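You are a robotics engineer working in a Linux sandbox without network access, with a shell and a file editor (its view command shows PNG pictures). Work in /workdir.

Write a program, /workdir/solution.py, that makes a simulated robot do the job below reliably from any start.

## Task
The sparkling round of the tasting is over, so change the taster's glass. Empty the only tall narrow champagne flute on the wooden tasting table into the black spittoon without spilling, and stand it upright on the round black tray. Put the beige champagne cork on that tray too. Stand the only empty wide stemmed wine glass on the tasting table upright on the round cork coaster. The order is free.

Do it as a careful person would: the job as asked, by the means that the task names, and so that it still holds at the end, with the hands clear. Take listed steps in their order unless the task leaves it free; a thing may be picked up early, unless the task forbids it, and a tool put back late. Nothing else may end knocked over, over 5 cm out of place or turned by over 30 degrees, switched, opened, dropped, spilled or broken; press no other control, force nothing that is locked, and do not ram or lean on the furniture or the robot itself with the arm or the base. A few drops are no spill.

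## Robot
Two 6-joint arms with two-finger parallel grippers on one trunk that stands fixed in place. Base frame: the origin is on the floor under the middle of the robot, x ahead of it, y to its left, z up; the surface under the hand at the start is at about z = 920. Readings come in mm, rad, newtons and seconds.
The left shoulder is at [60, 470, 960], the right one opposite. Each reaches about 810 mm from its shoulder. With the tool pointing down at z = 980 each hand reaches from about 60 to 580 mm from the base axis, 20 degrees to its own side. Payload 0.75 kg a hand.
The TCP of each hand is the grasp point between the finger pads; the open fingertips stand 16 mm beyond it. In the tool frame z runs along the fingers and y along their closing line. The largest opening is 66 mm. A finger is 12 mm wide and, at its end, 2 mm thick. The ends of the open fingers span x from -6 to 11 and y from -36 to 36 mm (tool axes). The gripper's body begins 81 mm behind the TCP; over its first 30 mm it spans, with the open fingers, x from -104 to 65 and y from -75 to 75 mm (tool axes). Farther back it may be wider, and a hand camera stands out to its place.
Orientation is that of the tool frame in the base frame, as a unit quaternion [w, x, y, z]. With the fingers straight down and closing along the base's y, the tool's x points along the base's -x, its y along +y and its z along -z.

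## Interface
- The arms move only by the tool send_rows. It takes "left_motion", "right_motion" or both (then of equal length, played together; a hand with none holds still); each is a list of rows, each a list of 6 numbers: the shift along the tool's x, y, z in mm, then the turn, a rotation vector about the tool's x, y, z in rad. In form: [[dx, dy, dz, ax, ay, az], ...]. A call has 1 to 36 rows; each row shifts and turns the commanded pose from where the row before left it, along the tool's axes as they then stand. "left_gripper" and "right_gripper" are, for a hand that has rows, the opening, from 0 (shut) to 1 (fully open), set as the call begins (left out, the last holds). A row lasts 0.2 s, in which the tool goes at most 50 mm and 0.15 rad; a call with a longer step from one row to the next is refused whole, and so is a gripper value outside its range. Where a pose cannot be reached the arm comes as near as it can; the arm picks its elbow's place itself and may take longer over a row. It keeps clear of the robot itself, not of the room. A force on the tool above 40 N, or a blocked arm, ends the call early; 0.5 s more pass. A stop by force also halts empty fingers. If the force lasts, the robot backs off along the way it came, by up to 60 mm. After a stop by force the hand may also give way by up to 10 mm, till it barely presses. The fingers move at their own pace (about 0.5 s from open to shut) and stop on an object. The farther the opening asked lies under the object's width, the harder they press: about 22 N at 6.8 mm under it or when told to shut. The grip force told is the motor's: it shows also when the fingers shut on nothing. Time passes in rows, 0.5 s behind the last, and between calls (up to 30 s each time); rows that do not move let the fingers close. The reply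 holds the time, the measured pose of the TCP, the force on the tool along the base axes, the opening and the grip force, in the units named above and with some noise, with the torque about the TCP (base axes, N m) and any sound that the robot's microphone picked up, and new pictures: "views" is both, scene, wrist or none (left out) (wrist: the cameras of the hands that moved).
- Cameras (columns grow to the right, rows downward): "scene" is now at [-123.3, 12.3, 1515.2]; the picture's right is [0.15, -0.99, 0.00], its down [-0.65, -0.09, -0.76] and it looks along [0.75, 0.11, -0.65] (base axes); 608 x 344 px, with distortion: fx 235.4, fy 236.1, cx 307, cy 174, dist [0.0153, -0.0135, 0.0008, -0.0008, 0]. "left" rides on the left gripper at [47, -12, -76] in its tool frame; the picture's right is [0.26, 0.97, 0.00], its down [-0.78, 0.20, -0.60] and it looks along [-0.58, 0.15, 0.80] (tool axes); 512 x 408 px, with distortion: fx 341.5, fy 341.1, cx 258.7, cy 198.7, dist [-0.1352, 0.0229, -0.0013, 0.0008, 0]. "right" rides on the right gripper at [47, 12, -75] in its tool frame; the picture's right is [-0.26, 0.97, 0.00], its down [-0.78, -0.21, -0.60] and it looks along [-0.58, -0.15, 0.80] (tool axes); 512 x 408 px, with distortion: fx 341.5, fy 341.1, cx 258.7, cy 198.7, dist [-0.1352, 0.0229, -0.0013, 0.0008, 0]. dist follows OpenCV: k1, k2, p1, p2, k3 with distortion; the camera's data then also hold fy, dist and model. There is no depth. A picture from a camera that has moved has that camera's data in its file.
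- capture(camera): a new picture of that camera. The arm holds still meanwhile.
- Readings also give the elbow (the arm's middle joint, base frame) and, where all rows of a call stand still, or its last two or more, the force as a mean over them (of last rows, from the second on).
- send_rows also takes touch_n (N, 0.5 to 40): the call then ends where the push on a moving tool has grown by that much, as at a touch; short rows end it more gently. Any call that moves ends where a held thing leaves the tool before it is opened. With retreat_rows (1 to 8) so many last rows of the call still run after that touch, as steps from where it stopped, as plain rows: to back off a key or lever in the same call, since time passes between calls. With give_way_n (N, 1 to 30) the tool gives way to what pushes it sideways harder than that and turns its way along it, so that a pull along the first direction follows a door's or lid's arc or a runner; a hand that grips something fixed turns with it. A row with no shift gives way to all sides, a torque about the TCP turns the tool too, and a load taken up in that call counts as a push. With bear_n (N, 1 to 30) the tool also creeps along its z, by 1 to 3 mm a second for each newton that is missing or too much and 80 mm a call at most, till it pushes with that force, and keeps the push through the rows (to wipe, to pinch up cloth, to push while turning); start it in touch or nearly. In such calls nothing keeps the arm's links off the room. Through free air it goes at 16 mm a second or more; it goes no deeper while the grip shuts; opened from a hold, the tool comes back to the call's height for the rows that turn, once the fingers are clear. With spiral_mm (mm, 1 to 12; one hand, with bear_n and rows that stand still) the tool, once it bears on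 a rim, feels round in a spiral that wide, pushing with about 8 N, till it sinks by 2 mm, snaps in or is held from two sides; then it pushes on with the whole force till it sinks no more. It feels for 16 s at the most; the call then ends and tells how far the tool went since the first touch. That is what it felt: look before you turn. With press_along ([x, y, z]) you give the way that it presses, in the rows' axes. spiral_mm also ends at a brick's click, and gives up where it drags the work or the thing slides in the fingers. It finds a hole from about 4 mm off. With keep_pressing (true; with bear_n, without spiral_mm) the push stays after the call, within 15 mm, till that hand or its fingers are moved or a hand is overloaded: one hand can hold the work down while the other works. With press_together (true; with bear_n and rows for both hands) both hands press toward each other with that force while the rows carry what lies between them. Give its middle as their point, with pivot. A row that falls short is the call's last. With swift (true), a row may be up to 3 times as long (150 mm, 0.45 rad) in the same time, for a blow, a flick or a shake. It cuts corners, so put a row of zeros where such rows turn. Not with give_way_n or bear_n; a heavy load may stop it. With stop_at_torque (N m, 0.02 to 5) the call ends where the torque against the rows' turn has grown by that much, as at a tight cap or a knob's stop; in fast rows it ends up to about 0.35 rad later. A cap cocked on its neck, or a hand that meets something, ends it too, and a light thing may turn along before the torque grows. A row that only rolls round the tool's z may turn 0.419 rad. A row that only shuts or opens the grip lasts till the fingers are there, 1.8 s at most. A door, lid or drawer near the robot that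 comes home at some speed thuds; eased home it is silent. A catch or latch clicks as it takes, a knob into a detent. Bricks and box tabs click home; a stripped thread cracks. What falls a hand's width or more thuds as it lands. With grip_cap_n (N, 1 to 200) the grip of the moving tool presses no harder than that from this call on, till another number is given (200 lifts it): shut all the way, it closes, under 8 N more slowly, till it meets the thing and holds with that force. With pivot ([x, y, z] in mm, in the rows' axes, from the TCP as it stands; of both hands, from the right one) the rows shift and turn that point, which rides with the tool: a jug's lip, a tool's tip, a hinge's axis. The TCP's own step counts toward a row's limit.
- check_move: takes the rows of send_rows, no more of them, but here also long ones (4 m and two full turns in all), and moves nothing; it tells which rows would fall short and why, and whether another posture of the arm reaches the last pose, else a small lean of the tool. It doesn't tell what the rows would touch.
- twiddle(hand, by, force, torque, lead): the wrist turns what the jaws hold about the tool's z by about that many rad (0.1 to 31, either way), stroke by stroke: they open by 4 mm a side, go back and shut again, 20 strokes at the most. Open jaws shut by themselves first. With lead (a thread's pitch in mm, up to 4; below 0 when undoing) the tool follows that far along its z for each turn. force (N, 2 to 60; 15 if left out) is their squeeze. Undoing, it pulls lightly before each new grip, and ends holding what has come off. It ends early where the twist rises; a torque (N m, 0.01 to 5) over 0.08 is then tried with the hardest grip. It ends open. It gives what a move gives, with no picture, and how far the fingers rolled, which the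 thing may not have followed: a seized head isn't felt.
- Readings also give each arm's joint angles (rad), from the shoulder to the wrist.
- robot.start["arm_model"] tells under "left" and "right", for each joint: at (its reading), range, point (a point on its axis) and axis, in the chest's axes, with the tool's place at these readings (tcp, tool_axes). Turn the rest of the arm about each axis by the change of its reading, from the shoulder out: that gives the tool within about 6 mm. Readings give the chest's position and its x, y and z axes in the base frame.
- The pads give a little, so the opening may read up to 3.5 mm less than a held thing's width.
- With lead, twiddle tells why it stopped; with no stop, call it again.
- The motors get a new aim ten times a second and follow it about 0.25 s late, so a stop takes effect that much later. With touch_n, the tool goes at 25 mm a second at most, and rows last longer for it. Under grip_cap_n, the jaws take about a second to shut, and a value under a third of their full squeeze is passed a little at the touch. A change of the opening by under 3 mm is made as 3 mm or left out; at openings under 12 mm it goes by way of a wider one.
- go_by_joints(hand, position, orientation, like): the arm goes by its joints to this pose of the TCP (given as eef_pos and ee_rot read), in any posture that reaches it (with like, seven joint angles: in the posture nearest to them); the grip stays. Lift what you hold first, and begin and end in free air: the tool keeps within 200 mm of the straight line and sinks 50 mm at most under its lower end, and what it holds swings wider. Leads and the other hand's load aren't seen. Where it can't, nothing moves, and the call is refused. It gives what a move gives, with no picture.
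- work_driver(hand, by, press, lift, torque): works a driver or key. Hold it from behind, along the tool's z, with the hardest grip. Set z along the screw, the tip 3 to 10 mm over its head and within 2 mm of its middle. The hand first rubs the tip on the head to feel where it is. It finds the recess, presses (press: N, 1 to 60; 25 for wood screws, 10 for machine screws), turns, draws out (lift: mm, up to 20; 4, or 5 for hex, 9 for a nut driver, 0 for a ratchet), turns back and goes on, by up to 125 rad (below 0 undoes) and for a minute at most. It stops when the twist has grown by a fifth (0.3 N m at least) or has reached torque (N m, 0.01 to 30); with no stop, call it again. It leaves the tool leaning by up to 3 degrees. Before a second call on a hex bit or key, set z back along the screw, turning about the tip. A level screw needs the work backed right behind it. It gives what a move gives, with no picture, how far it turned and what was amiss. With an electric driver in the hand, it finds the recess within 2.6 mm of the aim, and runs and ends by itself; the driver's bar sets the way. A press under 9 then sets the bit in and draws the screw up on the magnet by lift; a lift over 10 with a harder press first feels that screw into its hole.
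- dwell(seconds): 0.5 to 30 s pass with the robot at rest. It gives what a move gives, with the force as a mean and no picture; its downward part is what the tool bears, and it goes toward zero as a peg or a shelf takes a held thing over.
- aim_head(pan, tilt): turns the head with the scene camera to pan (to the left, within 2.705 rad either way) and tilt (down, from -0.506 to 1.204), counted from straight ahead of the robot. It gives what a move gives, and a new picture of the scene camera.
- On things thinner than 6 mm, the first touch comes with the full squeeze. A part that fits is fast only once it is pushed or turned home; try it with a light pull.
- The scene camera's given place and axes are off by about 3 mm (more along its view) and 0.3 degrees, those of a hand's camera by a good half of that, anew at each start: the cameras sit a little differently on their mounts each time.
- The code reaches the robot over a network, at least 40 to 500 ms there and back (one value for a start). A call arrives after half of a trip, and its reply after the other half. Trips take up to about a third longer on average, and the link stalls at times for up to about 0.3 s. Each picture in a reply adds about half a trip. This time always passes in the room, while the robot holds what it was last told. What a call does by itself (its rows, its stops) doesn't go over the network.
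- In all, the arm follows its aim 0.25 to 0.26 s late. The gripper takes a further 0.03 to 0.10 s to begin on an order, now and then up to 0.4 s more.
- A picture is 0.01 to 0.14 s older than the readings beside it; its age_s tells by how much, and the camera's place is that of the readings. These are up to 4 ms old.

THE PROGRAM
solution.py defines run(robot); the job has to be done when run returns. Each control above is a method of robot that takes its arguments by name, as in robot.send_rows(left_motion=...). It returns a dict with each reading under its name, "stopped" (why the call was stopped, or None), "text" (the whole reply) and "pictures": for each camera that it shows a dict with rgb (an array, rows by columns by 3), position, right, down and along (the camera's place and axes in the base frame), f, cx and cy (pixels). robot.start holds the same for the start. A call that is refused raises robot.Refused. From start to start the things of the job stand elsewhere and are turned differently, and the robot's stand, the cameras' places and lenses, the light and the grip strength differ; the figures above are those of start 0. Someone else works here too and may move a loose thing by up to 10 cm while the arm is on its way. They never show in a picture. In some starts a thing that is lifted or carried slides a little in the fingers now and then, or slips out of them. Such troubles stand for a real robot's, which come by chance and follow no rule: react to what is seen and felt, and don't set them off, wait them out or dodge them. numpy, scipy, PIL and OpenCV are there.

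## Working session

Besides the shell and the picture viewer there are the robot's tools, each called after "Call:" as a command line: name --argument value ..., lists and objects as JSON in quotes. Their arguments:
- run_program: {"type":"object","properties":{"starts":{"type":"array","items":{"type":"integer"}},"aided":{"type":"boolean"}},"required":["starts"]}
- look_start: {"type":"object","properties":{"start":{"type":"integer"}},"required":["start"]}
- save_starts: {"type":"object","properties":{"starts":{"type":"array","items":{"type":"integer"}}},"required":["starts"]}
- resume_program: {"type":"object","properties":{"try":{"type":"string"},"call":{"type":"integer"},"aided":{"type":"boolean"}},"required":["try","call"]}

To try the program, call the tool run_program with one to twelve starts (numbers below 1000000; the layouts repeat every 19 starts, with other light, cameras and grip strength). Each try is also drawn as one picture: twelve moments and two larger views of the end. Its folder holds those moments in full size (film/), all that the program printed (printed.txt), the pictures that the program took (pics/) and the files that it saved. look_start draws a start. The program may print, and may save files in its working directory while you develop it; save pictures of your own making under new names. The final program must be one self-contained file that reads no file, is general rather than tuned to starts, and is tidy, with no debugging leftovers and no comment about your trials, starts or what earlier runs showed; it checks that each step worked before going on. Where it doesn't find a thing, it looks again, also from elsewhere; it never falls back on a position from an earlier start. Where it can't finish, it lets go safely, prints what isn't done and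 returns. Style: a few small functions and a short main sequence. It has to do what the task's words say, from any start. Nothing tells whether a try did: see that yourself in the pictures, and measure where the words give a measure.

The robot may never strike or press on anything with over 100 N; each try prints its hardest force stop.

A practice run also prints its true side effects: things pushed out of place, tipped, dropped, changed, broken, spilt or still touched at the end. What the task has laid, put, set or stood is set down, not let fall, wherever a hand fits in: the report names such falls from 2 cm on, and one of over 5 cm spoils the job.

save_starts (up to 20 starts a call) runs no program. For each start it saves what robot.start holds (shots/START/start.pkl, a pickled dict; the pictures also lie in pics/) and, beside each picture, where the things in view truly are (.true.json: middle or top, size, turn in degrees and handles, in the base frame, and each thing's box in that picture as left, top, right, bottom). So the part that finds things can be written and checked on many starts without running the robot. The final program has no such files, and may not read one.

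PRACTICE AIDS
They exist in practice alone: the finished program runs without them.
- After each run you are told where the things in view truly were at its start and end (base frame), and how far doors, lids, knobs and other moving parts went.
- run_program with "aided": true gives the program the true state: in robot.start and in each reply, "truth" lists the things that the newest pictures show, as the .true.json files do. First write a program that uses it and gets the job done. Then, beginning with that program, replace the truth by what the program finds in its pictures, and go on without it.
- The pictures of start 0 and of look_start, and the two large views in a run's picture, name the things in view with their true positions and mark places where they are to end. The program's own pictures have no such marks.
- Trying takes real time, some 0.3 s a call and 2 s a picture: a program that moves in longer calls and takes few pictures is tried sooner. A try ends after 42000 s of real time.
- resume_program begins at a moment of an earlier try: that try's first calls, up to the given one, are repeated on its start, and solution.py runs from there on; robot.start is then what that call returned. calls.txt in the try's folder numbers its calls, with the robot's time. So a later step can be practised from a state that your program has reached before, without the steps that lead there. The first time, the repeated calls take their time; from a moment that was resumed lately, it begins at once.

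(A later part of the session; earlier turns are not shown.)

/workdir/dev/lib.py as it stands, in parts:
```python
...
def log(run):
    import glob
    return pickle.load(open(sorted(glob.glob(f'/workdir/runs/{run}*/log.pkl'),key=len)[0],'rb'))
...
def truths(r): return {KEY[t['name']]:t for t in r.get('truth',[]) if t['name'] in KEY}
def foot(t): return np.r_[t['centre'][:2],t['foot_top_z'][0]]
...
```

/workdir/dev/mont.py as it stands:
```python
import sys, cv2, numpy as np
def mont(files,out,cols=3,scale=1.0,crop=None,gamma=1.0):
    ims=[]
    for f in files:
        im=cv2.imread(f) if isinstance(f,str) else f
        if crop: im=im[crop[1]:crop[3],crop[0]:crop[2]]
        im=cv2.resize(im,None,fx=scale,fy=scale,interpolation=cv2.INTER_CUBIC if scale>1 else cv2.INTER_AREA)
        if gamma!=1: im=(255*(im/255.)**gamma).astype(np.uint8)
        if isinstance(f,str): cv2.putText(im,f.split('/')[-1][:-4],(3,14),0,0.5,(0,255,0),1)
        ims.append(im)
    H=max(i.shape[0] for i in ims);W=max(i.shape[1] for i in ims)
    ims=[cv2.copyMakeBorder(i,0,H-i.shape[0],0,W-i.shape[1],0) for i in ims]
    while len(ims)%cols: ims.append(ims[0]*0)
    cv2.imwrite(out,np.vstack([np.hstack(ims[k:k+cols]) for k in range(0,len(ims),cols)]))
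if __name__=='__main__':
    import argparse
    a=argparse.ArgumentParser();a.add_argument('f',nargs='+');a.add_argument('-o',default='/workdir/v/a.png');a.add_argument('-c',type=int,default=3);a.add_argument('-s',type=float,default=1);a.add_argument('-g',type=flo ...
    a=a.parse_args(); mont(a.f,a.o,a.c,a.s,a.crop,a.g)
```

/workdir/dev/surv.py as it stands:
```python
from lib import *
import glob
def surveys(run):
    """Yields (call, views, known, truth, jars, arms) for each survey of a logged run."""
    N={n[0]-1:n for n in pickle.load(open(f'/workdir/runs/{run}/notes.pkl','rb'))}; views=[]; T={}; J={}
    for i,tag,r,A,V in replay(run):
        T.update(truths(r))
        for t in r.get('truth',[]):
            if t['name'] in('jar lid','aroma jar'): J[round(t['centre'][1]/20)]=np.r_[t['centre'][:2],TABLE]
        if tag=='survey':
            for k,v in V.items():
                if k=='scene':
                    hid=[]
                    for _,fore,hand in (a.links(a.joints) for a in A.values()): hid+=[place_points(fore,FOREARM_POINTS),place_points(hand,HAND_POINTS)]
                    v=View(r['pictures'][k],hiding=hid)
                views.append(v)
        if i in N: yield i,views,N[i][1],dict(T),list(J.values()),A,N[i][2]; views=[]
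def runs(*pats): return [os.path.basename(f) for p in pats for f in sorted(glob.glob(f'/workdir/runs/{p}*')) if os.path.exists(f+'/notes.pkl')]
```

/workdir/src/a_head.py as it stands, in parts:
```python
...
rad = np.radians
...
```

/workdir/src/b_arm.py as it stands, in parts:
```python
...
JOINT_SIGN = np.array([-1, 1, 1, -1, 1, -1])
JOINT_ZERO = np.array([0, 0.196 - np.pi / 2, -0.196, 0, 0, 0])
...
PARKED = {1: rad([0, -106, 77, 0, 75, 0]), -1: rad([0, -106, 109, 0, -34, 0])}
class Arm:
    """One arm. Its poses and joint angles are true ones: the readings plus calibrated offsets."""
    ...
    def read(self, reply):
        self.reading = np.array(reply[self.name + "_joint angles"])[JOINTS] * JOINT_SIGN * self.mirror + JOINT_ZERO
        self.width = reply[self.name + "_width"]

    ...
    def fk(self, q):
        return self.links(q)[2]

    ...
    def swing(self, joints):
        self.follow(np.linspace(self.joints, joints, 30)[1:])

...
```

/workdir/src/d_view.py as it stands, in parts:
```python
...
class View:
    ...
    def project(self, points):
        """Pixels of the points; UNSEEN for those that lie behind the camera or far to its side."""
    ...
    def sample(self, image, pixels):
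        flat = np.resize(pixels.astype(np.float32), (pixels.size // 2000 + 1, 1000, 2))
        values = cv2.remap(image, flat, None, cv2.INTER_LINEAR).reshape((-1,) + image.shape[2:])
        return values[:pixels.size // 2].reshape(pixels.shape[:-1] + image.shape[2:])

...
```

Call:
run_program --starts '[9,10,2,5,6,8]' --aided true

```text
start 9: the program ran to its end; ended at 737 s after 257 calls; force stops 0; side effects: none; picture: runs/019_start9/film.png
truly, at the start (base frame, mm): champagne flute middle [412.0, -190.0, 1028.0], turned 5.0 degrees; spittoon middle [579.0, -156.0, 1003.0], turned -173.0 degrees; round tray middle [536.0, -426.0, 932.0], turned -167.0 degrees; champagne cork middle [255.0, -464.0, 944.0], turned -24.0 degrees; white wine glass middle [448.0, 68.0, 1026.0], turned 26.0 degrees; coaster middle [300.0, -123.0, 923.0], turned -4.0 degrees; jar lid middle [564.0, 276.0, 981.0], turned -101.0 degrees; aroma jar middle [564.0, 276.0, 952.0], turned -101.0 degrees; jar lid middle [566.0, 198.0, 981.0], turned -92.0 degrees; right table drawer middle [464.0, -628.0, 799.0], slid to 0.0 (shut 0.0, open 340.0); dark chocolate middle [571.0, -718.0, 933.0], turned 109.0 degrees; aroma jar middle [566.0, 198.0, 952.0], turned -92.0 degrees; dark chocolate middle [559.0, -748.0, 933.0], turned -157.0 degrees
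truly, at the end (base frame, mm): champagne flute middle [530.0, -449.0, 1032.0], turned -30.0 degrees; spittoon middle [579.0, -156.0, 1003.0], turned -173.0 degrees; round tray middle [537.0, -426.0, 932.0], turned -167.0 degrees; champagne cork middle [469.0, -383.0, 948.0], turned 32.0 degrees; white wine glass middle [298.0, -128.0, 1032.0], turned -9.0 degrees; coaster middle [300.0, -123.0, 923.0], turned -4.0 degrees; jar lid middle [564.0, 276.0, 981.0], turned -101.0 degrees; aroma jar middle [564.0, 276.0, 952.0], turned -101.0 degrees; jar lid middle [566.0, 198.0, 981.0], turned -92.0 degrees
truly, parts that move: right table drawer slides from 0 (shut) to 340 (open) mm: 0 at the start, 0 to 0 on the way, 0 at the end; left table drawer slides from 0 (shut) to 340 (open) mm: 0 at the start, 0 to 0 on the way, 0 at the end
S48 j5 todo full flute glass cork
  H 61 full flute r [-3. -6. -2.] t 1 w 52.0 d 13
  H 80 flute r [-7. -5. -4.] t 6 w 49.0 d 7
S127 j5 spittoon[-3. -4.] glass[ 1. -6.] todo glass cork
S195 j5 todo cork
  H 206 cork r [-3. -8. -3.] t 0 w 27.4 d 0
S258 j5 todo
Not done: nothing - not found: nothing
calls 258 cpu 123

start 10: the program ran to its end; ended at 173 s after 51 calls; force stops 0; side effects: none; picture: runs/019_start10/film.png
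truly, at the start (base frame, mm): champagne flute middle [336.0, 131.0, 1028.0], turned 61.0 degrees; spittoon middle [641.0, 234.0, 1003.0], turned 170.0 degrees; round tray middle [473.0, -85.0, 932.0], turned -90.0 degrees; champagne cork middle [418.0, 94.0, 944.0], turned -168.0 degrees; white wine glass middle [363.0, 390.0, 1026.0], turned -104.0 degrees; coaster middle [408.0, 262.0, 923.0], turned 76.0 degrees; jar lid middle [560.0, 436.0, 981.0], turned -87.0 degrees; jar lid middle [564.0, 514.0, 981.0], turned -94.0 degrees; jar lid middle [562.0, 358.0, 981.0], turned -96.0 degrees; aroma jar middle [560.0, 436.0, 952.0], turned -87.0 degrees; jar lid middle [566.0, 592.0, 981.0], turned -92.0 degrees; aroma jar middle [564.0, 514.0, 952.0], turned -94.0 degrees; aroma jar middle [562.0, 358.0, 952.0], turned -96.0 degrees; tumbler middle [570.0, -580.0, 966.0], turned -90.0 degrees; aroma jar middle [566.0, 592.0, 952.0], turned -92.0 degrees; dark chocolate middle [559.0, -354.0, 933.0], turned -157.0 degrees
truly, at the end (base frame, mm): champagne flute middle [336.0, 131.0, 1028.0], turned 61.0 degrees; spittoon middle [641.0, 234.0, 1003.0], turned 170.0 degrees; round tray middle [473.0, -85.0, 932.0], turned -90.0 degrees; champagne cork middle [418.0, 94.0, 944.0], turned -168.0 degrees; white wine glass middle [363.0, 390.0, 1026.0], turned -104.0 degrees; coaster middle [408.0, 262.0, 923.0], turned 76.0 degrees; jar lid middle [560.0, 436.0, 981.0], turned -87.0 degrees; jar lid middle [564.0, 514.0, 981.0], turned -94.0 degrees; jar lid middle [562.0, 358.0, 981.0], turned -96.0 degrees; jar lid middle [566.0, 592.0, 981.0], turned -92.0 degrees; aroma jar middle [560.0, 436.0, 952.0], turned -87.0 degrees; aroma jar middle [564.0, 514.0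, 952.0], turned -94.0 degrees; aroma jar middle [562.0, 358.0, 952.0], turned -96.0 degrees; tumbler middle [570.0, -580.0, 966.0], turned -90.0 degrees; aroma jar middle [566.0, 592.0, 952.0], turned -92.0 degrees; jar lid middle [564.0, 670.0, 981.0], turned -101.0 degrees
S48 j3 todo full flute glass cork
Giving up: it found no way there; nothing moved
Not done: ['glass', 'cork'] - not found: ['flute']
calls 51 cpu 31

start 2: the program ran to its end; ended at 343 s after 117 calls; force stops 0; side effects: none; picture: runs/019_start2/film.png
truly, at the start (base frame, mm): champagne flute middle [433.0, 197.0, 1028.0], turned -79.0 degrees; spittoon middle [635.0, 204.0, 1003.0], turned 22.0 degrees; round tray middle [403.0, -58.0, 932.0], turned 2.0 degrees; champagne cork middle [306.0, 169.0, 944.0], turned 172.0 degrees; white wine glass middle [424.0, 407.0, 1026.0], turned -33.0 degrees; coaster middle [287.0, 273.0, 923.0], turned -160.0 degrees; jar lid middle [560.0, 433.0, 981.0], turned -87.0 degrees; jar lid middle [564.0, 511.0, 981.0], turned -94.0 degrees; jar lid middle [562.0, 355.0, 981.0], turned -96.0 degrees; aroma jar middle [560.0, 433.0, 952.0], turned -87.0 degrees; jar lid middle [566.0, 589.0, 981.0], turned -92.0 degrees; aroma jar middle [564.0, 511.0, 952.0], turned -94.0 degrees; aroma jar middle [562.0, 355.0, 952.0], turned -96.0 degrees; aroma jar middle [566.0, 589.0, 952.0], turned -92.0 degrees; dark chocolate middle [559.0, -357.0, 933.0], turned -157.0 degrees; jar lid middle [564.0, 667.0, 981.0], turned -101.0 degrees
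truly, at the end (base frame, mm): champagne flute middle [433.0, 197.0, 1028.0], turned -79.0 degrees; spittoon middle [635.0, 204.0, 1003.0], turned 22.0 degrees; round tray middle [403.0, -58.0, 932.0], turned 2.0 degrees; champagne cork middle [422.0, -95.0, 948.0], turned 129.0 degrees; white wine glass middle [424.0, 407.0, 1026.0], turned -33.0 degrees; coaster middle [287.0, 273.0, 923.0], turned -160.0 degrees; jar lid middle [560.0, 433.0, 981.0], turned -87.0 degrees; jar lid middle [564.0, 511.0, 981.0], turned -94.0 degrees; jar lid middle [562.0, 355.0, 981.0], turned -96.0 degrees; jar lid middle [566.0, 589.0, 981.0], turned -92.0 degrees; aroma jar middle [560.0, 433.0, 952.0], turned -87.0 degrees; aroma jar middle [564.0, 511.0, 952.0], turned -94.0 degrees; aroma jar middle [562.0, 355.0, 952.0], turned -96.0 degrees; aroma jar middle [566.0, 589.0, 952.0], turned -92.0 degrees; dark chocolate middle [559.0, -357.0, 933.0], turned -157.0 degrees; jar lid middle [564.0, 667.0, 981.0], turned -101.0 degrees
truly, parts that move: right table drawer slides from 0 (shut) to 340 (open) mm: 0 at the start, 0 to 0 on the way, 0 at the end; left table drawer slides from 0 (shut) to 340 (open) mm: 0 at the start, 0 to 0 on the way, 0 at the end
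S48 j2 coaster[-1.  6.] full flute[-3.  4.] glass[-3.  6.] cork[-4.  6.] todo full flute glass cork
  H 67 cork l [-3.  4.  8.] t 1 w 30.0 d 0
S114 j3 coaster[-1.  5.] full flute[-3.  5.] glass[-4.  7.] todo full flute glass
Giving up: it found no way there; nothing moved
Not done: ['glass'] - not found: ['flute']
calls 117 cpu 63

start 5: the program ran to its end; ended at 339 s after 115 calls; force stops 0; side effects: none; picture: runs/019_start5/film.png
truly, at the start (base frame, mm): champagne flute middle [418.0, 26.0, 1028.0], turned -110.0 degrees; spittoon middle [586.0, 116.0, 1003.0], turned -14.0 degrees; round tray middle [473.0, -188.0, 932.0], turned -90.0 degrees; champagne cork middle [292.0, 34.0, 944.0], turned 84.0 degrees; white wine glass middle [430.0, 283.0, 1026.0], turned 106.0 degrees; coaster middle [358.0, 146.0, 923.0], turned -88.0 degrees; jar lid middle [566.0, 489.0, 981.0], turned -92.0 degrees; jar lid middle [564.0, 411.0, 981.0], turned -94.0 degrees; jar lid middle [564.0, 567.0, 981.0], turned -101.0 degrees; aroma jar middle [566.0, 489.0, 952.0], turned -92.0 degrees; jar lid middle [560.0, 333.0, 981.0], turned -87.0 degrees; aroma jar middle [564.0, 411.0, 952.0], turned -94.0 degrees; dark chocolate middle [559.0, -457.0, 933.0], turned -157.0 degrees; aroma jar middle [564.0, 567.0, 952.0], turned -101.0 degrees; dark chocolate middle [571.0, -427.0, 933.0], turned 109.0 degrees; aroma jar middle [560.0, 333.0, 952.0], turned -87.0 degrees
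truly, at the end (base frame, mm): champagne flute middle [418.0, 26.0, 1028.0], turned -110.0 degrees; spittoon middle [586.0, 116.0, 1003.0], turned -14.0 degrees; round tray middle [473.0, -188.0, 932.0], turned -90.0 degrees; champagne cork middle [509.0, -187.0, 948.0], turned 45.0 degrees; white wine glass middle [430.0, 283.0, 1026.0], turned 106.0 degrees; coaster middle [358.0, 146.0, 923.0], turned -88.0 degrees; jar lid middle [566.0, 489.0, 981.0], turned -92.0 degrees; jar lid middle [564.0, 411.0, 981.0], turned -94.0 degrees; jar lid middle [564.0, 567.0, 981.0], turned -101.0 degrees; jar lid middle [560.0, 333.0, 981.0], turned -87.0 degrees; aroma jar middle [566.0, 489.0, 952.0], turned -92.0 degrees; aroma jar middle [564.0, 411.0, 952.0], turned -94.0 degrees; dark chocolate middle [559.0, -457.0, 933.0], turned -157.0 degrees; aroma jar middle [564.0, 567.0, 952.0], turned -101.0 degrees; dark chocolate middle [571.0, -427.0, 933.0], turned 109.0 degrees; dark chocolate middle [589.0, -469.0, 933.0], turned -66.0 degrees
truly, parts that move: right table drawer slides from 0 (shut) to 340 (open) mm: 0 at the start, 0 to 0 on the way, 0 at the end; left table drawer slides from 0 (shut) to 340 (open) mm: 0 at the start, 0 to 0 on the way, 0 at the end
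S48 j4 coaster[5. 4.] spittoon[4. 3.] glass[4. 4.] cork[4. 4.] todo full flute glass cork
S112 j4 coaster[4. 4.] spittoon[4. 4.] glass[3. 5.] cork[-4. -4.] todo full flute glass
Giving up: it found no way there; nothing moved
Not done: ['glass'] - not found: ['flute']
calls 115 cpu 54

start 6: the program ran to its end; ended at 721 s after 254 calls; force stops 0; side effects: none; picture: runs/019_start6/film.png
truly, at the start (base frame, mm): champagne flute middle [420.0, -55.0, 1028.0], turned -1.0 degrees; spittoon middle [565.0, -109.0, 1003.0], turned -96.0 degrees; round tray middle [439.0, -360.0, 932.0], turned -90.0 degrees; champagne cork middle [260.0, -244.0, 944.0], turned -96.0 degrees; white wine glass middle [373.0, 140.0, 1026.0], turned -77.0 degrees; coaster middle [297.0, -116.0, 923.0], turned 174.0 degrees; jar lid middle [531.0, 395.0, 981.0], turned -101.0 degrees; aroma jar middle [531.0, 395.0, 952.0], turned -101.0 degrees; jar lid middle [533.0, 317.0, 981.0], turned -92.0 degrees; aroma jar middle [533.0, 317.0, 952.0], turned -92.0 degrees; dark chocolate middle [538.0, -599.0, 933.0], turned 109.0 degrees; dark chocolate middle [526.0, -629.0, 933.0], turned -157.0 degrees; small dish middle [547.0, -620.0, 930.0], turned -90.0 degrees; jar lid middle [531.0, 239.0, 981.0], turned -94.0 degrees; dark chocolate middle [568.0, -611.0, 933.0], turned 23.0 degrees; dark chocolate middle [556.0, -641.0, 933.0], turned -66.0 degrees
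truly, at the end (base frame, mm): champagne flute middle [425.0, -378.0, 1032.0], turned -16.0 degrees; spittoon middle [565.0, -109.0, 1003.0], turned -96.0 degrees; round tray middle [439.0, -360.0, 932.0], turned -90.0 degrees; champagne cork middle [398.0, -291.0, 948.0], turned -158.0 degrees; white wine glass middle [304.0, -118.0, 1032.0], turned -115.0 degrees; coaster middle [297.0, -116.0, 923.0], turned 174.0 degrees; jar lid middle [531.0, 395.0, 981.0], turned -101.0 degrees; jar lid middle [533.0, 317.0, 981.0], turned -92.0 degrees; aroma jar middle [531.0, 395.0, 952.0], turned -101.0 degrees; aroma jar middle [533.0, 317.0, 952.0], turned -92.0 degrees; jar lid middle [531.0, 239.0, 981.0], turned -94.0 degrees; dark chocolate middle [538.0, -599.0, 933.0], turned 109.0 degrees; dark chocolate middle [526.0, -629.0, 933.0], turned -157.0 degrees; small dish middle [547.0, -620.0, 930.0], turned -90.0 degrees; dark chocolate middle [568.0, -611.0, 933.0], turned 23.0 degrees; dark chocolate middle [556.0, -641.0, 933.0], turned -66.0 degrees
truly, parts that move: right table drawer slides from 0 (shut) to 340 (open) mm: 0 at the start, 0 to 0 on the way, 0 at the end; left table drawer slides from 0 (shut) to 340 (open) mm: 0 at the start, 0 to 0 on the way, 0 at the end
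S48 j5 full flute[-4. -5.] glass[-5. -1.] todo full flute glass cork
  H 62 full flute r [  2. -10.  -2.] t 1 w 51.9 d 12
  H 65 full flute r [  5. -10.   2.] t 3 w 51.9 d 4
  H 84 flute r [ 0. -9. -2.] t 4 w 48.0 d 4
S131 j5 todo glass cork
  H 142 cork r [ 7. -0. -4.] t 4 w 27.5 d 0
  H 146 cork r [ 6. -3. -5.] t 3 w 27.5 d 0
S194 j5 todo glass
  H 206 glass l [-12.  -3.  -1.] t 1 w 7.0 d 0
  H 208 glass l [-12.   0.   0.] t 0 w 7.0 d 0
S255 j5 todo
Not done: nothing - not found: nothing
calls 255 cpu 125

start 8: the program ran to its end; ended at 824 s after 289 calls; force stops 0; side effects: none; picture: runs/019_start8/film.png
truly, at the start (base frame, mm): champagne flute middle [286.0, 46.0, 1028.0], turned 171.0 degrees; spittoon middle [561.0, 76.0, 1003.0], turned 79.0 degrees; round tray middle [505.0, -191.0, 932.0], turned 93.0 degrees; champagne cork middle [260.0, -105.0, 944.0], turned 5.0 degrees; white wine glass middle [408.0, 395.0, 1026.0], turned 58.0 degrees; coaster middle [397.0, 162.0, 923.0], turned -164.0 degrees; jar lid middle [564.0, 431.0, 981.0], turned -94.0 degrees; jar lid middle [566.0, 509.0, 981.0], turned -92.0 degrees; jar lid middle [560.0, 353.0, 981.0], turned -87.0 degrees; jar lid middle [564.0, 587.0, 981.0], turned -101.0 degrees; aroma jar middle [564.0, 431.0, 952.0], turned -94.0 degrees; aroma jar middle [566.0, 509.0, 952.0], turned -92.0 degrees; dark chocolate middle [559.0, -437.0, 933.0], turned -157.0 degrees; aroma jar middle [560.0, 353.0, 952.0], turned -87.0 degrees; dark chocolate middle [571.0, -407.0, 933.0], turned 109.0 degrees; aroma jar middle [564.0, 587.0, 952.0], turned -101.0 degrees
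truly, at the end (base frame, mm): champagne flute middle [571.0, -201.0, 1033.0], turned -130.0 degrees; spittoon middle [561.0, 76.0, 1003.0], turned 79.0 degrees; round tray middle [505.0, -191.0, 932.0], turned 93.0 degrees; champagne cork middle [467.0, -192.0, 948.0], turned -17.0 degrees; white wine glass middle [407.0, 158.0, 1032.0], turned 41.0 degrees; coaster middle [398.0, 161.0, 923.0], turned -165.0 degrees; jar lid middle [564.0, 431.0, 981.0], turned -94.0 degrees; jar lid middle [566.0, 509.0, 981.0], turned -92.0 degrees; jar lid middle [560.0, 353.0, 981.0], turned -87.0 degrees; jar lid middle [564.0, 587.0, 981.0], turned -101.0 degrees; aroma jar middle [564.0, 431.0, 952.0], turned -94.0 degrees; aroma jar middle [566.0, 509.0, 952.0], turned -92.0 degrees; dark chocolate middle [559.0, -437.0, 933.0], turned -157.0 degrees; aroma jar middle [560.0, 353.0, 952.0], turned -87.0 degrees; aroma jar middle [564.0, 587.0, 952.0], turned -101.0 degrees; jar lid middle [562.0, 275.0, 981.0], turned -96.0 degrees
truly, parts that move: right table drawer slides from 0 (shut) to 340 (open) mm: 0 at the start, 0 to 0 on the way, 0 at the end; left table drawer slides from 0 (shut) to 340 (open) mm: 0 at the start, 0 to 0 on the way, 0 at the end
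S48 j4 coaster[18. -7.] glass[16. -3.] todo full flute glass cork
  H 59 full flute r [ 4. -4. -2.] t 15 w 53.1 d 33
Trouble: the full flute has slipped in the fingers
S105 j4 coaster[17. -7.] spittoon[-4. -5.] glass[16. -4.] todo flute glass cork
  H 117 flute r [-6.  0.  0.] t 2 w 54.4 d 10
  H 121 flute r [-7.  3.  2.] t 3 w 54.4 d 3
S167 j4 coaster[17. -6.] glass[16. -3.] todo glass cork
  H 179 glass l [10. -6.  4.] t 1 w 7.0 d 0
  H 181 glass l [ 7. -6.  6.] t 1 w 7.4 d 0
S226 j4 coaster[18. -6.] spittoon[-3. -5.] glass[ 18. -10.] todo cork
S290 j4 coaster[18. -6.] spittoon[-3. -5.] glass[ 18. -10.] flute[6. 3.] todo
Not done: nothing - not found: nothing
calls 290 cpu 176
```

View /workdir/runs/019_start8/film.png

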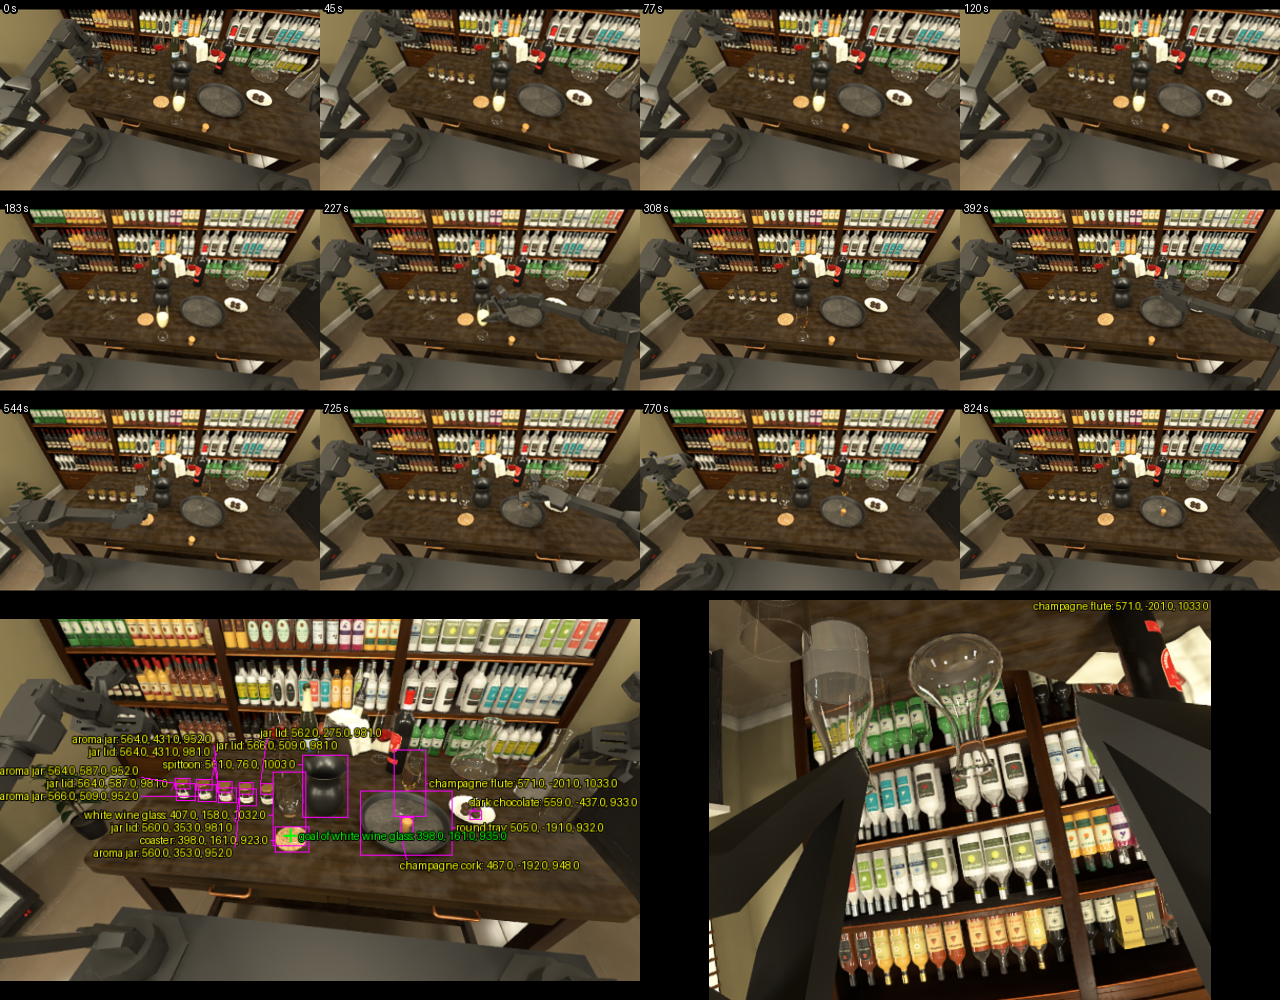

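```bash
cd /workdir/dev && python3 - <<'E'
from lib import *
L=log('019_start8')
for i in range(50,84):
    tag,name,kw,r=L[i]; T=truths(r).get('flute')
    print(i,tag,r['clock'],r['right_eef_pos'],r['right_width'],T and (T['centre'],T['tilt'],{k:v for k,v in T.items() if k not in('centre','tilt','name','box','size','turn','foot_top_z')}))
ims=[]
for i,(tag,name,kw,r) in enumerate(L):
    if 'scene' in r.get('pictures',{}) and tag=='survey': ims.append(r['pictures']['scene']['rgb'][100:300,200:500,::-1].copy())
mont(ims,'/workdir/v/a.png',3,1.8)
E
```

```text
50 full flute fetch 190.3 [338.1, -26.5, 1056.6] 65.9 ([286.0, 46.0, 1028.0], 0, {'yaw': 171.0})
51 full flute fetch 191.7 [338.5, -27.0, 1053.3] 65.9 ([286.0, 46.0, 1028.0], 0, {'yaw': 171.0})
52 full flute fetch 192.6 [338.5, -27.1, 1053.1] 65.9 ([286.0, 46.0, 1028.0], 0, {'yaw': 171.0})
53 full flute fetch 194.7 [317.2, -1.6, 1046.8] 65.9 ([286.0, 46.0, 1028.0], 0, {'yaw': 171.0})
54 full flute fetch 195.7 [317.0, -1.5, 1046.5] 65.9 ([286.0, 46.0, 1028.0], 0, {'yaw': 171.0})
55 full flute fetch 198.0 [287.2, 40.5, 1047.7] 65.9 ([286.0, 46.0, 1028.0], 0, {'yaw': 171.0})
56 full flute fetch/grip 199.8 [288.4, 41.9, 1047.1] 52.2 ([285.0, 46.0, 1029.0], 0, {'yaw': 172.0})
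57 full flute lift 202.6 [287.1, 43.1, 1126.4] 53.1 ([282.0, 49.0, 1080.0], 15, {'yaw': 173.0})
58 full flute lift/check_hold 203.5 [287.1, 42.9, 1126.9] 53.1 ([282.0, 49.0, 1081.0], 15, {'yaw': 173.0})
59 full flute put_back/carry 206.8 [288.0, 44.0, 1163.9] 53.1 ([283.0, 50.0, 1118.0], 15, {'yaw': 174.0})
60 full flute put_back/carry 209.1 [279.6, 47.8, 1166.1] 53.1 ([281.0, 46.0, 1119.0], 3, {'yaw': 161.0})
61 full flute put_back/carry/check_hold 210.1 [279.3, 47.9, 1166.0] 53.1 ([281.0, 46.0, 1119.0], 3, {'yaw': 161.0})
62 full flute put_back/set_down 213.4 [279.9, 47.9, 1130.0] 53.1 ([282.0, 45.0, 1083.0], 2, {'yaw': 161.0})
63 full flute put_back/set_down 214.8 [282.6, 49.3, 1124.4] 53.1 ([284.0, 47.0, 1077.0], 2, {'yaw': 160.0})
64 full flute put_back/set_down/lower 216.2 [284.4, 49.2, 1118.8] 53.1 ([286.0, 46.0, 1071.0], 2, {'yaw': 160.0})
65 full flute put_back/set_down/lower 217.5 [284.3, 49.2, 1117.7] 53.1 ([286.0, 47.0, 1070.0], 2, {'yaw': 160.0})
66 full flute put_back/set_down/lower 218.9 [284.1, 48.1, 1112.0] 53.1 ([285.0, 45.0, 1065.0], 2, {'yaw': 160.0})
67 full flute put_back/set_down/lower 220.2 [284.8, 47.2, 1108.6] 53.1 ([286.0, 44.0, 1061.0], 2, {'yaw': 160.0})
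68 full flute put_back/set_down/lower 221.6 [286.3, 48.0, 1104.9] 53.1 ([287.0, 45.0, 1057.0], 2, {'yaw': 160.0})
69 full flute put_back/set_down/lower 222.9 [286.0, 47.9, 1100.8] 53.1 ([287.0, 45.0, 1053.0], 2, {'yaw': 160.0})
70 full flute put_back/set_down/lower 224.3 [286.8, 48.4, 1096.2] 53.1 ([288.0, 46.0, 1049.0], 2, {'yaw': 160.0})
71 full flute put_back/set_down/lower 225.7 [286.4, 48.2, 1092.7] 53.1 ([288.0, 45.0, 1045.0], 2, {'yaw': 160.0})
72 full flute put_back/set_down/lower 227.0 [286.1, 47.9, 1088.0] 53.1 ([287.0, 45.0, 1041.0], 2, {'yaw': 160.0})
73 full flute put_back/set_down/lower 228.4 [286.1, 47.9, 1083.4] 53.1 ([287.0, 45.0, 1036.0], 2, {'yaw': 160.0})
74 full flute put_back/set_down/lower 229.8 [286.4, 48.2, 1080.9] 53.1 ([287.0, 45.0, 1033.0], 2, {'yaw': 160.0})
75 full flute put_back/set_down/lower 231.1 [286.7, 48.5, 1077.3] 53.1 ([288.0, 46.0, 1030.0], 2, {'yaw': 160.0})
76 full flute put_back/set_down/lower 232.5 [287.1, 48.8, 1077.2] 53.1 ([288.0, 46.0, 1030.0], 2, {'yaw': 160.0})
77 full flute put_back/set_down/lower 233.8 [286.9, 49.1, 1077.0] 53.1 ([288.0, 46.0, 1030.0], 2, {'yaw': 160.0})
78 full flute put_back/set_down/lower 235.2 [290.4, 48.2, 1077.5] 53.1 ([291.0, 45.0, 1030.0], 2, {'yaw': 159.0})
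79 full flute put_back/set_down/withdraw/grip 237.8 [290.5, 48.1, 1077.1] 65.9 ([289.0, 49.0, 1029.0], 1, {'yaw': 159.0})
80 full flute put_back/set_down/withdraw 241.7 [320.1, -28.8, 1236.6] 65.9 ([286.0, 46.0, 1029.0], 1, {'yaw': 162.0})
81 full flute put_back/set_down/withdraw/park 246.1 [368.9, -467.3, 1259.4] 65.9 ([288.0, 49.0, 1029.0], 1, {'yaw': 166.0})
82 survey 253.7 [368.2, -467.7, 1258.8] 65.9 ([286.0, 46.0, 1029.0], 1, {'yaw': 171.0})
83 survey 254.6 [368.1, -467.7, 1258.9] 65.9 ([284.0, 47.0, 1029.0], 1, {'yaw': 172.0})
```

View /workdir/v/a.png

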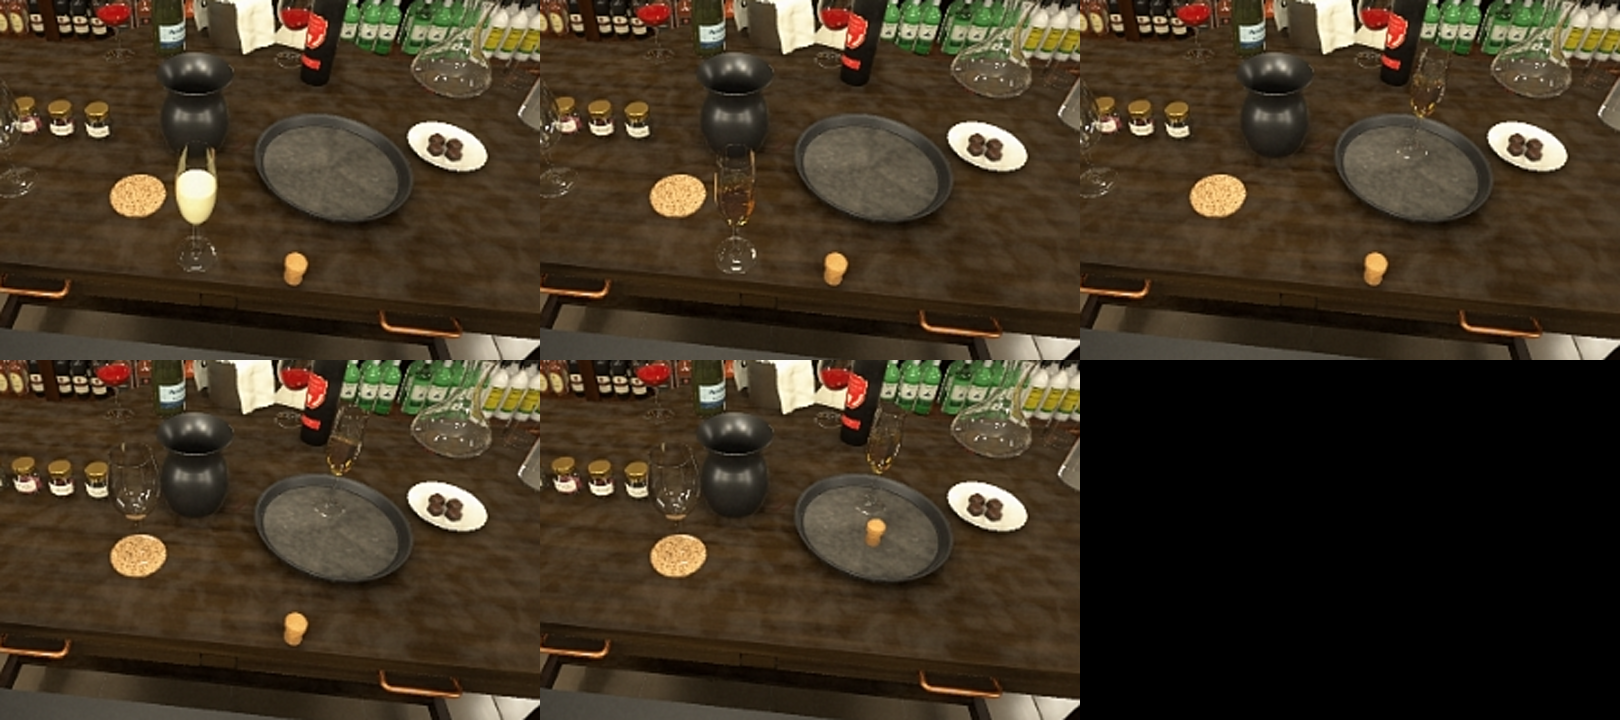

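```bash
cd /workdir/dev && python3 - <<'E'
from surv import *
ims=[]
for run in('019_start8','019_start9','019_start6','018_start3'):
    S=list(surveys(run)); i,views,known,T,J,A,W=S[-1]; t=foot(T['flute'])
    c=[]
    for v in views:
        px=v.project(t+np.array([[0,0,0],[0,0,130],[0,0,217.]])); 
        if v.sample(v.clear,px).min()>0: c.append((np.linalg.norm(px[0]-px[2]),v,px))
    for _,v,px in sorted(c,key=lambda x:-x[0])[:4]:
        s=340/max(np.linalg.norm(px[0]-px[2]),60); m=(px[0]+px[2])/2
        ims.append(cv2.warpAffine(v.rgb[:,:,::-1].copy(),np.array([[s,0,200-s*m[0]],[0,s,200-s*m[1]]]),(400,400),flags=cv2.INTER_CUBIC))
    while len(ims)%4: ims.append(np.zeros((400,400,3),np.uint8))
mont(ims,'/workdir/v/a.png',4,0.8,None,0.8)
E
cat caltrue.py; python3 caltrue.py 019_start8 019_start6 019_start5 019_start2 019_start9 2>&1 | tail -20
```

```text
from lib import *
import re,glob
from scipy.optimize import least_squares
np.set_printoptions(precision=1,suppress=True,linewidth=200)
def obs(run):
  O={'left':[],'right':[]}
  for i,tag,r,A,V in replay(run):
    if tag=='survey' and i>50: continue
    for h in A:
        if h in V and i and re.search('^survey$|fetch$',tag):
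            v=V[h]; look='survey' in tag
            for n in ([tag.split()[-2]] if not look else ['coaster','cork','tray','spittoon']):
                t=truths(r).get(n)
                if t and t['tilt']<3:
                    sc,p=locate([v],LOOKS[n],foot(t),(24,24,0 if look else 6),2)
                    if sc>(.25 if look else .14):
                        for z in ([SHAPE[n][-1,0]] if look else [0,SHAPE[n][-1,0]]):
                            c=(np.linalg.inv(v.pose)@np.r_[p+[0,0,z],1])[:3]
                            O[h].append((f'{tag} {n}',v,c,foot(t)+[0,0,z],look))
  return A,O
for run in sys.argv[1:]:
  A,O=obs(run)
  for h,a in A.items():
    est=a.offset.copy()
    def res(x,show=False):
        a.offset=x[:6]; out=[]
        for tag,v,c,P,look in O[h]:
            k=(np.linalg.inv(v.pose)@np.r_[P,1])[:3]-x[6:9]; k=Rotation.from_rotvec(x[9:]).apply(k)
            e=k-c; e=e-unit(c)*(e@unit(c))*(1 if look else .7); out.append(e)
        if show: return np.linalg.norm(out,axis=1)
        return np.r_[np.ravel(out)/1.5,x[:6]/rad([1.5,1,1,4,4,4]),x[6:9]/1.5,x[9:]/rad(.17)]
    s=least_squares(res,np.r_[est,np.zeros(6)],loss='soft_l1',x_scale=np.r_[[.01]*6,1,1,1,[.003]*3])
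    e0=res(np.r_[est,np.zeros(6)],True); e1=res(s.x,True)
    print(run[4:],h[0],'edges',np.degrees(est),'truth',np.degrees(s.x[:6]),s.x[6:9],len(e0),f'rms {np.sqrt((e0**2).mean()):.1f} -> {np.sqrt((e1**2).mean()):.1f} max {e1.max():.1f}',flush=True)
start8 l edges [-0.1 -0.3 -0.3 -0.7 -4.2  2.4] truth [-0.6 -3.1  3.  -0.8 -4.9  2.7] [-0.   0.9  0.2] 7 rms 18.0 -> 1.9 max 3.2
start8 r edges [ 0.1  0.2  0.2 -0.3 -0.4 -2.6] truth [-0.  -0.3  0.4 -0.1 -0.5 -2.6] [-0.9 -2.2  2.8] 22 rms 3.7 -> 1.9 max 4.0
start6 l edges [-0.3 -0.  -0.   0.4  2.2  4.7] truth [-0.2  0.1 -0.1  0.7  1.9  4.4] [ 0.1  0.1 -0.4] 6 rms 7.3 -> 1.4 max 2.4
start6 r edges [ 0.3  0.   0.  -0.8 -1.6 -0. ] truth [ 0.7 -0.3  0.1 -0.8 -1.1 -0.1] [ 0.6 -1.3  2.2] 20 rms 4.4 -> 1.7 max 3.4
start5 l edges [-0.7 -0.1 -0.1  2.3 -1.1 -1.5] truth [-0.7  0.1  0.   1.7 -1.2 -1.5] [0.3 0.  0.3] 7 rms 6.2 -> 1.0 max 1.7
start5 r edges [ 0.5 -0.1 -0.1 -2.2  1.7 -0.3] truth [ 0.7  0.1 -0.2 -2.5  1.3  0. ] [-1.4  0.7  0.7] 12 rms 4.3 -> 1.7 max 2.7
start2 l edges [-1.2 -0.1 -0.1  3.6 -0.  -1.4] truth [-1.3  0.8 -0.5  3.4 -0.3 -1.6] [ 1.6 -0.1  0.6] 15 rms 5.4 -> 2.2 max 4.9
start2 r edges [ 0.2 -0.  -0.  -1.3  0.3 -1.2] truth [ 0.6  0.6 -0.2 -1.9 -0.  -0.9] [-0.5 -0.1  0.2] 6 rms 3.0 -> 1.5 max 2.4
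start9 l edges [-0.2  0.3  0.3  0.7  0.   3. ] truth [-0.3  0.1  0.1  1.1  0.4  3.3] [-0.  0.  0.] 2 rms 4.3 -> 0.1 max 0.1
start9 r edges [ 0.1  0.2  0.2 -0.5  0.7  1.3] truth [ 0.   0.7 -0.8 -0.   1.1  0.9] [ 2.  -0.8 -0. ] 16 rms 3.8 -> 1.7 max 2.6
```

View /workdir/v/a.png

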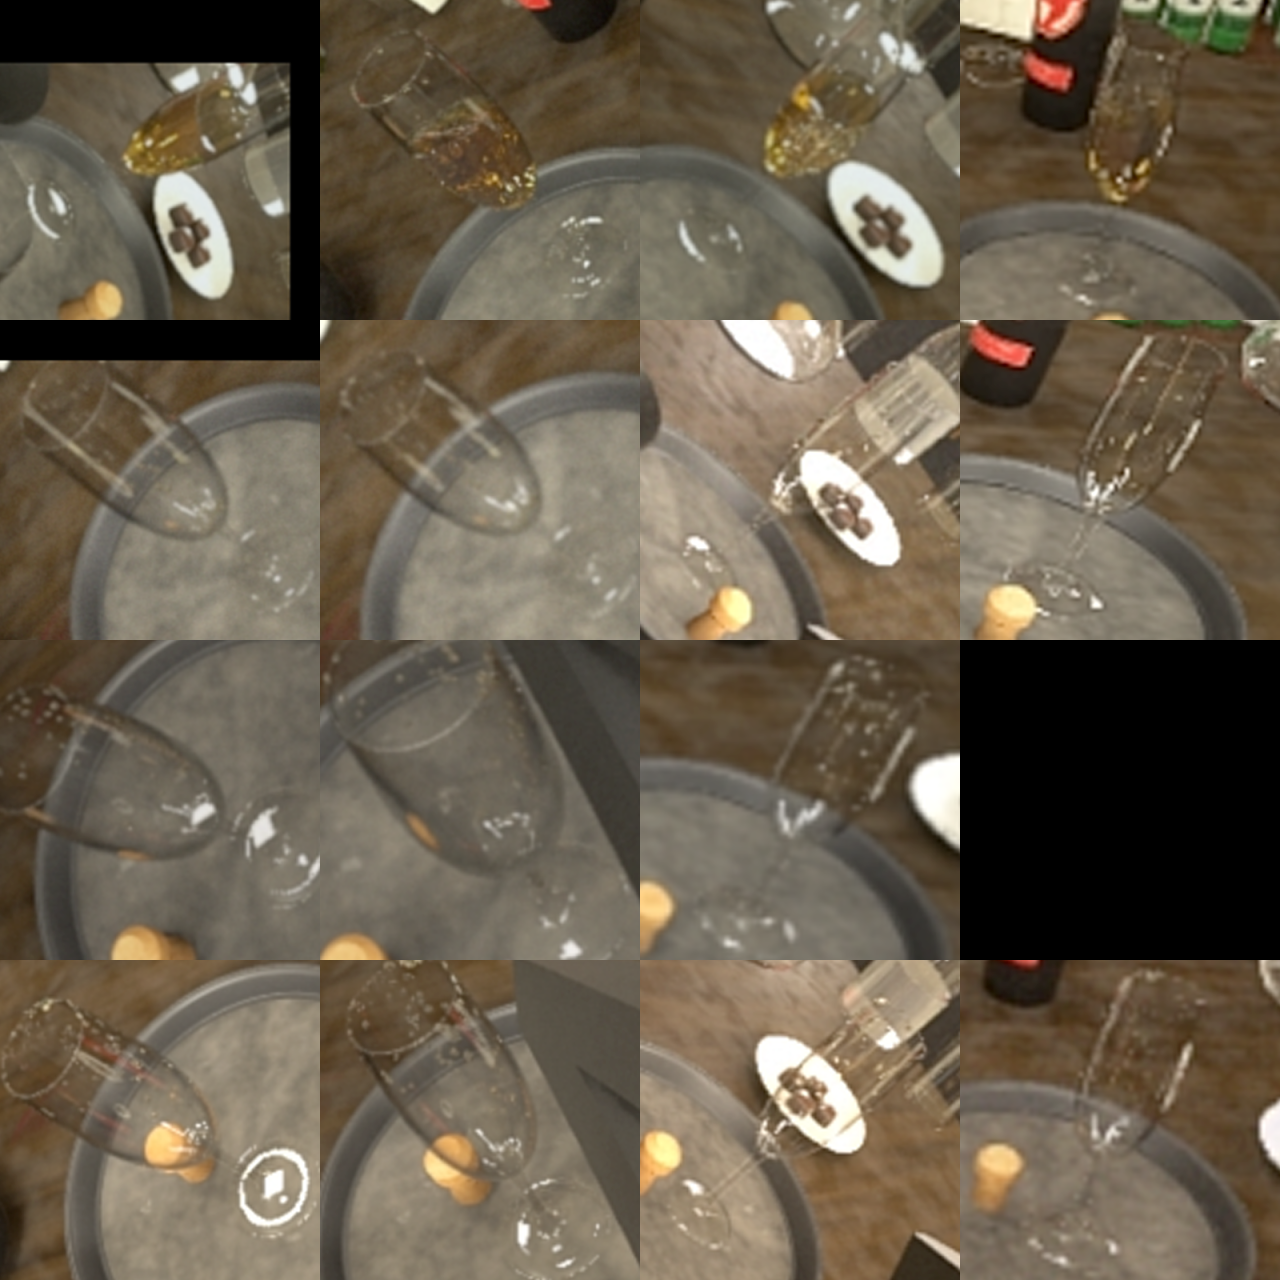

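```bash
cd /workdir && cat src/a_head.py src/b_arm.py > solution.py && cat >> solution.py <<'E'
def run(robot):
    np.set_printoptions(precision=1,suppress=True)
    for arm in [Arm(robot,n) for n in ('left','right')]:
        def go(q,like=True):
            T=arm.fk(q); rd=np.insert((q-JOINT_ZERO)*JOINT_SIGN*arm.mirror,2,0)
            try:
                r=robot.go_by_joints(hand=arm.name,position=T[:3,3].tolist(),orientation=np.roll(Rotation.from_matrix(T[:3,:3]).as_quat(),1).tolist(),**({'like':rd.tolist()} if like else {}))
                arm.read(r); arm.aim=T; print(arm.name,np.degrees(q),like,'->',np.degrees(arm.reading),r['stopped'],r['clock']); return True
            except robot.Refused as e: print(arm.name,np.degrees(q),like,'refused',e)
        print(np.degrees(arm.limits))
        for q in ([0,-106,109,0,-34,0],[0,-106,109,0,-20,0],[0,-106,95,0,-10,0],[0,-106,77,0,-25,0],[0,-106,77,0,40,0]):
            arm.swing(PARKED[1])
            if go(rad(q)): go(PARKED[1])
        arm.swing(rad([0,-106,95,0,14,0])); go(rad([0,-106,95,0,-14,0])); go(rad([0,-106,95,0,14,0]))
E
```

```text
(no output)
```

Call:
run_program --starts '[10]' --aided true

```text
start 10: the program ran to its end; ended at 44 s after 30 calls; force stops 0; side effects: none; picture: runs/020_start10/film.png
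truly, at the start (base frame, mm): champagne flute middle [336.0, 131.0, 1028.0], turned 61.0 degrees; spittoon middle [641.0, 234.0, 1003.0], turned 170.0 degrees; round tray middle [473.0, -85.0, 932.0], turned -90.0 degrees; champagne cork middle [418.0, 94.0, 944.0], turned -168.0 degrees; white wine glass middle [363.0, 390.0, 1026.0], turned -104.0 degrees; coaster middle [408.0, 262.0, 923.0], turned 76.0 degrees; jar lid middle [560.0, 436.0, 981.0], turned -87.0 degrees; jar lid middle [564.0, 514.0, 981.0], turned -94.0 degrees; jar lid middle [562.0, 358.0, 981.0], turned -96.0 degrees; aroma jar middle [560.0, 436.0, 952.0], turned -87.0 degrees; jar lid middle [566.0, 592.0, 981.0], turned -92.0 degrees; aroma jar middle [564.0, 514.0, 952.0], turned -94.0 degrees; aroma jar middle [562.0, 358.0, 952.0], turned -96.0 degrees; tumbler middle [570.0, -580.0, 966.0], turned -90.0 degrees; aroma jar middle [566.0, 592.0, 952.0], turned -92.0 degrees; dark chocolate middle [559.0, -354.0, 933.0], turned -157.0 degrees
truly, at the end (base frame, mm): champagne flute middle [336.0, 131.0, 1028.0], turned 61.0 degrees; spittoon middle [641.0, 234.0, 1003.0], turned 170.0 degrees; round tray middle [473.0, -85.0, 932.0], turned -90.0 degrees; champagne cork middle [418.0, 94.0, 944.0], turned -168.0 degrees; white wine glass middle [363.0, 390.0, 1026.0], turned -104.0 degrees; coaster middle [408.0, 262.0, 923.0], turned 76.0 degrees; jar lid middle [560.0, 436.0, 981.0], turned -87.0 degrees; jar lid middle [564.0, 514.0, 981.0], turned -94.0 degrees; jar lid middle [562.0, 358.0, 981.0], turned -96.0 degrees; jar lid middle [566.0, 592.0, 981.0], turned -92.0 degrees; aroma jar middle [560.0, 436.0, 952.0], turned -87.0 degrees; aroma jar middle [564.0, 514.0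, 952.0], turned -94.0 degrees; aroma jar middle [562.0, 358.0, 952.0], turned -96.0 degrees; tumbler middle [570.0, -580.0, 966.0], turned -90.0 degrees; jar lid middle [564.0, 670.0, 981.0], turned -101.0 degrees; aroma jar middle [566.0, 592.0, 952.0], turned -92.0 degrees
[[-175.  -182.8   -9.2 -175.  -105.  -175. ]
 [ 175.    -8.8  166.8  175.   126.   175. ]]
left [   0. -106.  109.    0.  -34.    0.] True refused it found no way there; nothing moved
left [   0. -106.  109.    0.  -20.    0.] True refused it found no way there; nothing moved
left [   0. -106.   95.    0.  -10.    0.] True refused it found no way there; nothing moved
left [   0. -106.   77.    0.  -25.    0.] True -> [  -0.1 -106.    76.9   -0.3  -24.8    0.6] None 9.0
left [   0. -106.   77.    0.   75.    0.] True -> [   0.1 -106.    77.1   -0.3   74.8    0.3] None 11.7
left [   0. -106.   77.    0.   40.    0.] True -> [  -0.3 -106.    77.2    1.    40.7   -0.6] None 14.4
left [   0. -106.   77.    0.   75.    0.] True -> [   0.1 -106.    77.2   -0.2   74.5    0.1] None 15.8
left [   0. -106.   95.    0.  -14.    0.] True -> [   0.1 -106.    95.2   -0.3  -12.8    0.3] None 20.5
left [   0. -106.   95.    0.   14.    0.] True -> [   0.1 -106.    95.2   -1.9   13.8    2.2] None 21.8
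[[-175.  -182.8   -9.2 -175.  -105.  -175. ]
 [ 175.    -8.8  166.8  175.   126.   175. ]]
right [   0. -106.  109.    0.  -34.    0.] True refused it found no way there; nothing moved
right [   0. -106.  109.    0.  -20.    0.] True refused it found no way there; nothing moved
right [   0. -106.   95.    0.  -10.    0.] True refused it found no way there; nothing moved
right [   0. -106.   77.    0.  -25.    0.] True -> [  -0.1 -105.4   77.3   -0.5  -24.4    0.6] None 30.6
right [   0. -106.   77.    0.   75.    0.] True -> [   0.  -105.4   77.3    0.    75.1    0. ] None 33.4
right [   0. -106.   77.    0.   40.    0.] True -> [   0.  -106.    77.2    0.5   40.9   -0.5] None 36.0
right [   0. -106.   77.    0.   75.    0.] True -> [   0.2 -105.9   77.2   -0.4   74.7    0.1] None 37.5
right [   0. -106.   95.    0.  -14.    0.] True -> [   0.  -106.    95.     1.4  -12.9   -1.4] None 42.3
right [   0. -106.   95.    0.   14.    0.] True -> [   0.  -106.    95.1    0.3   13.6   -0.2] None 43.7
```

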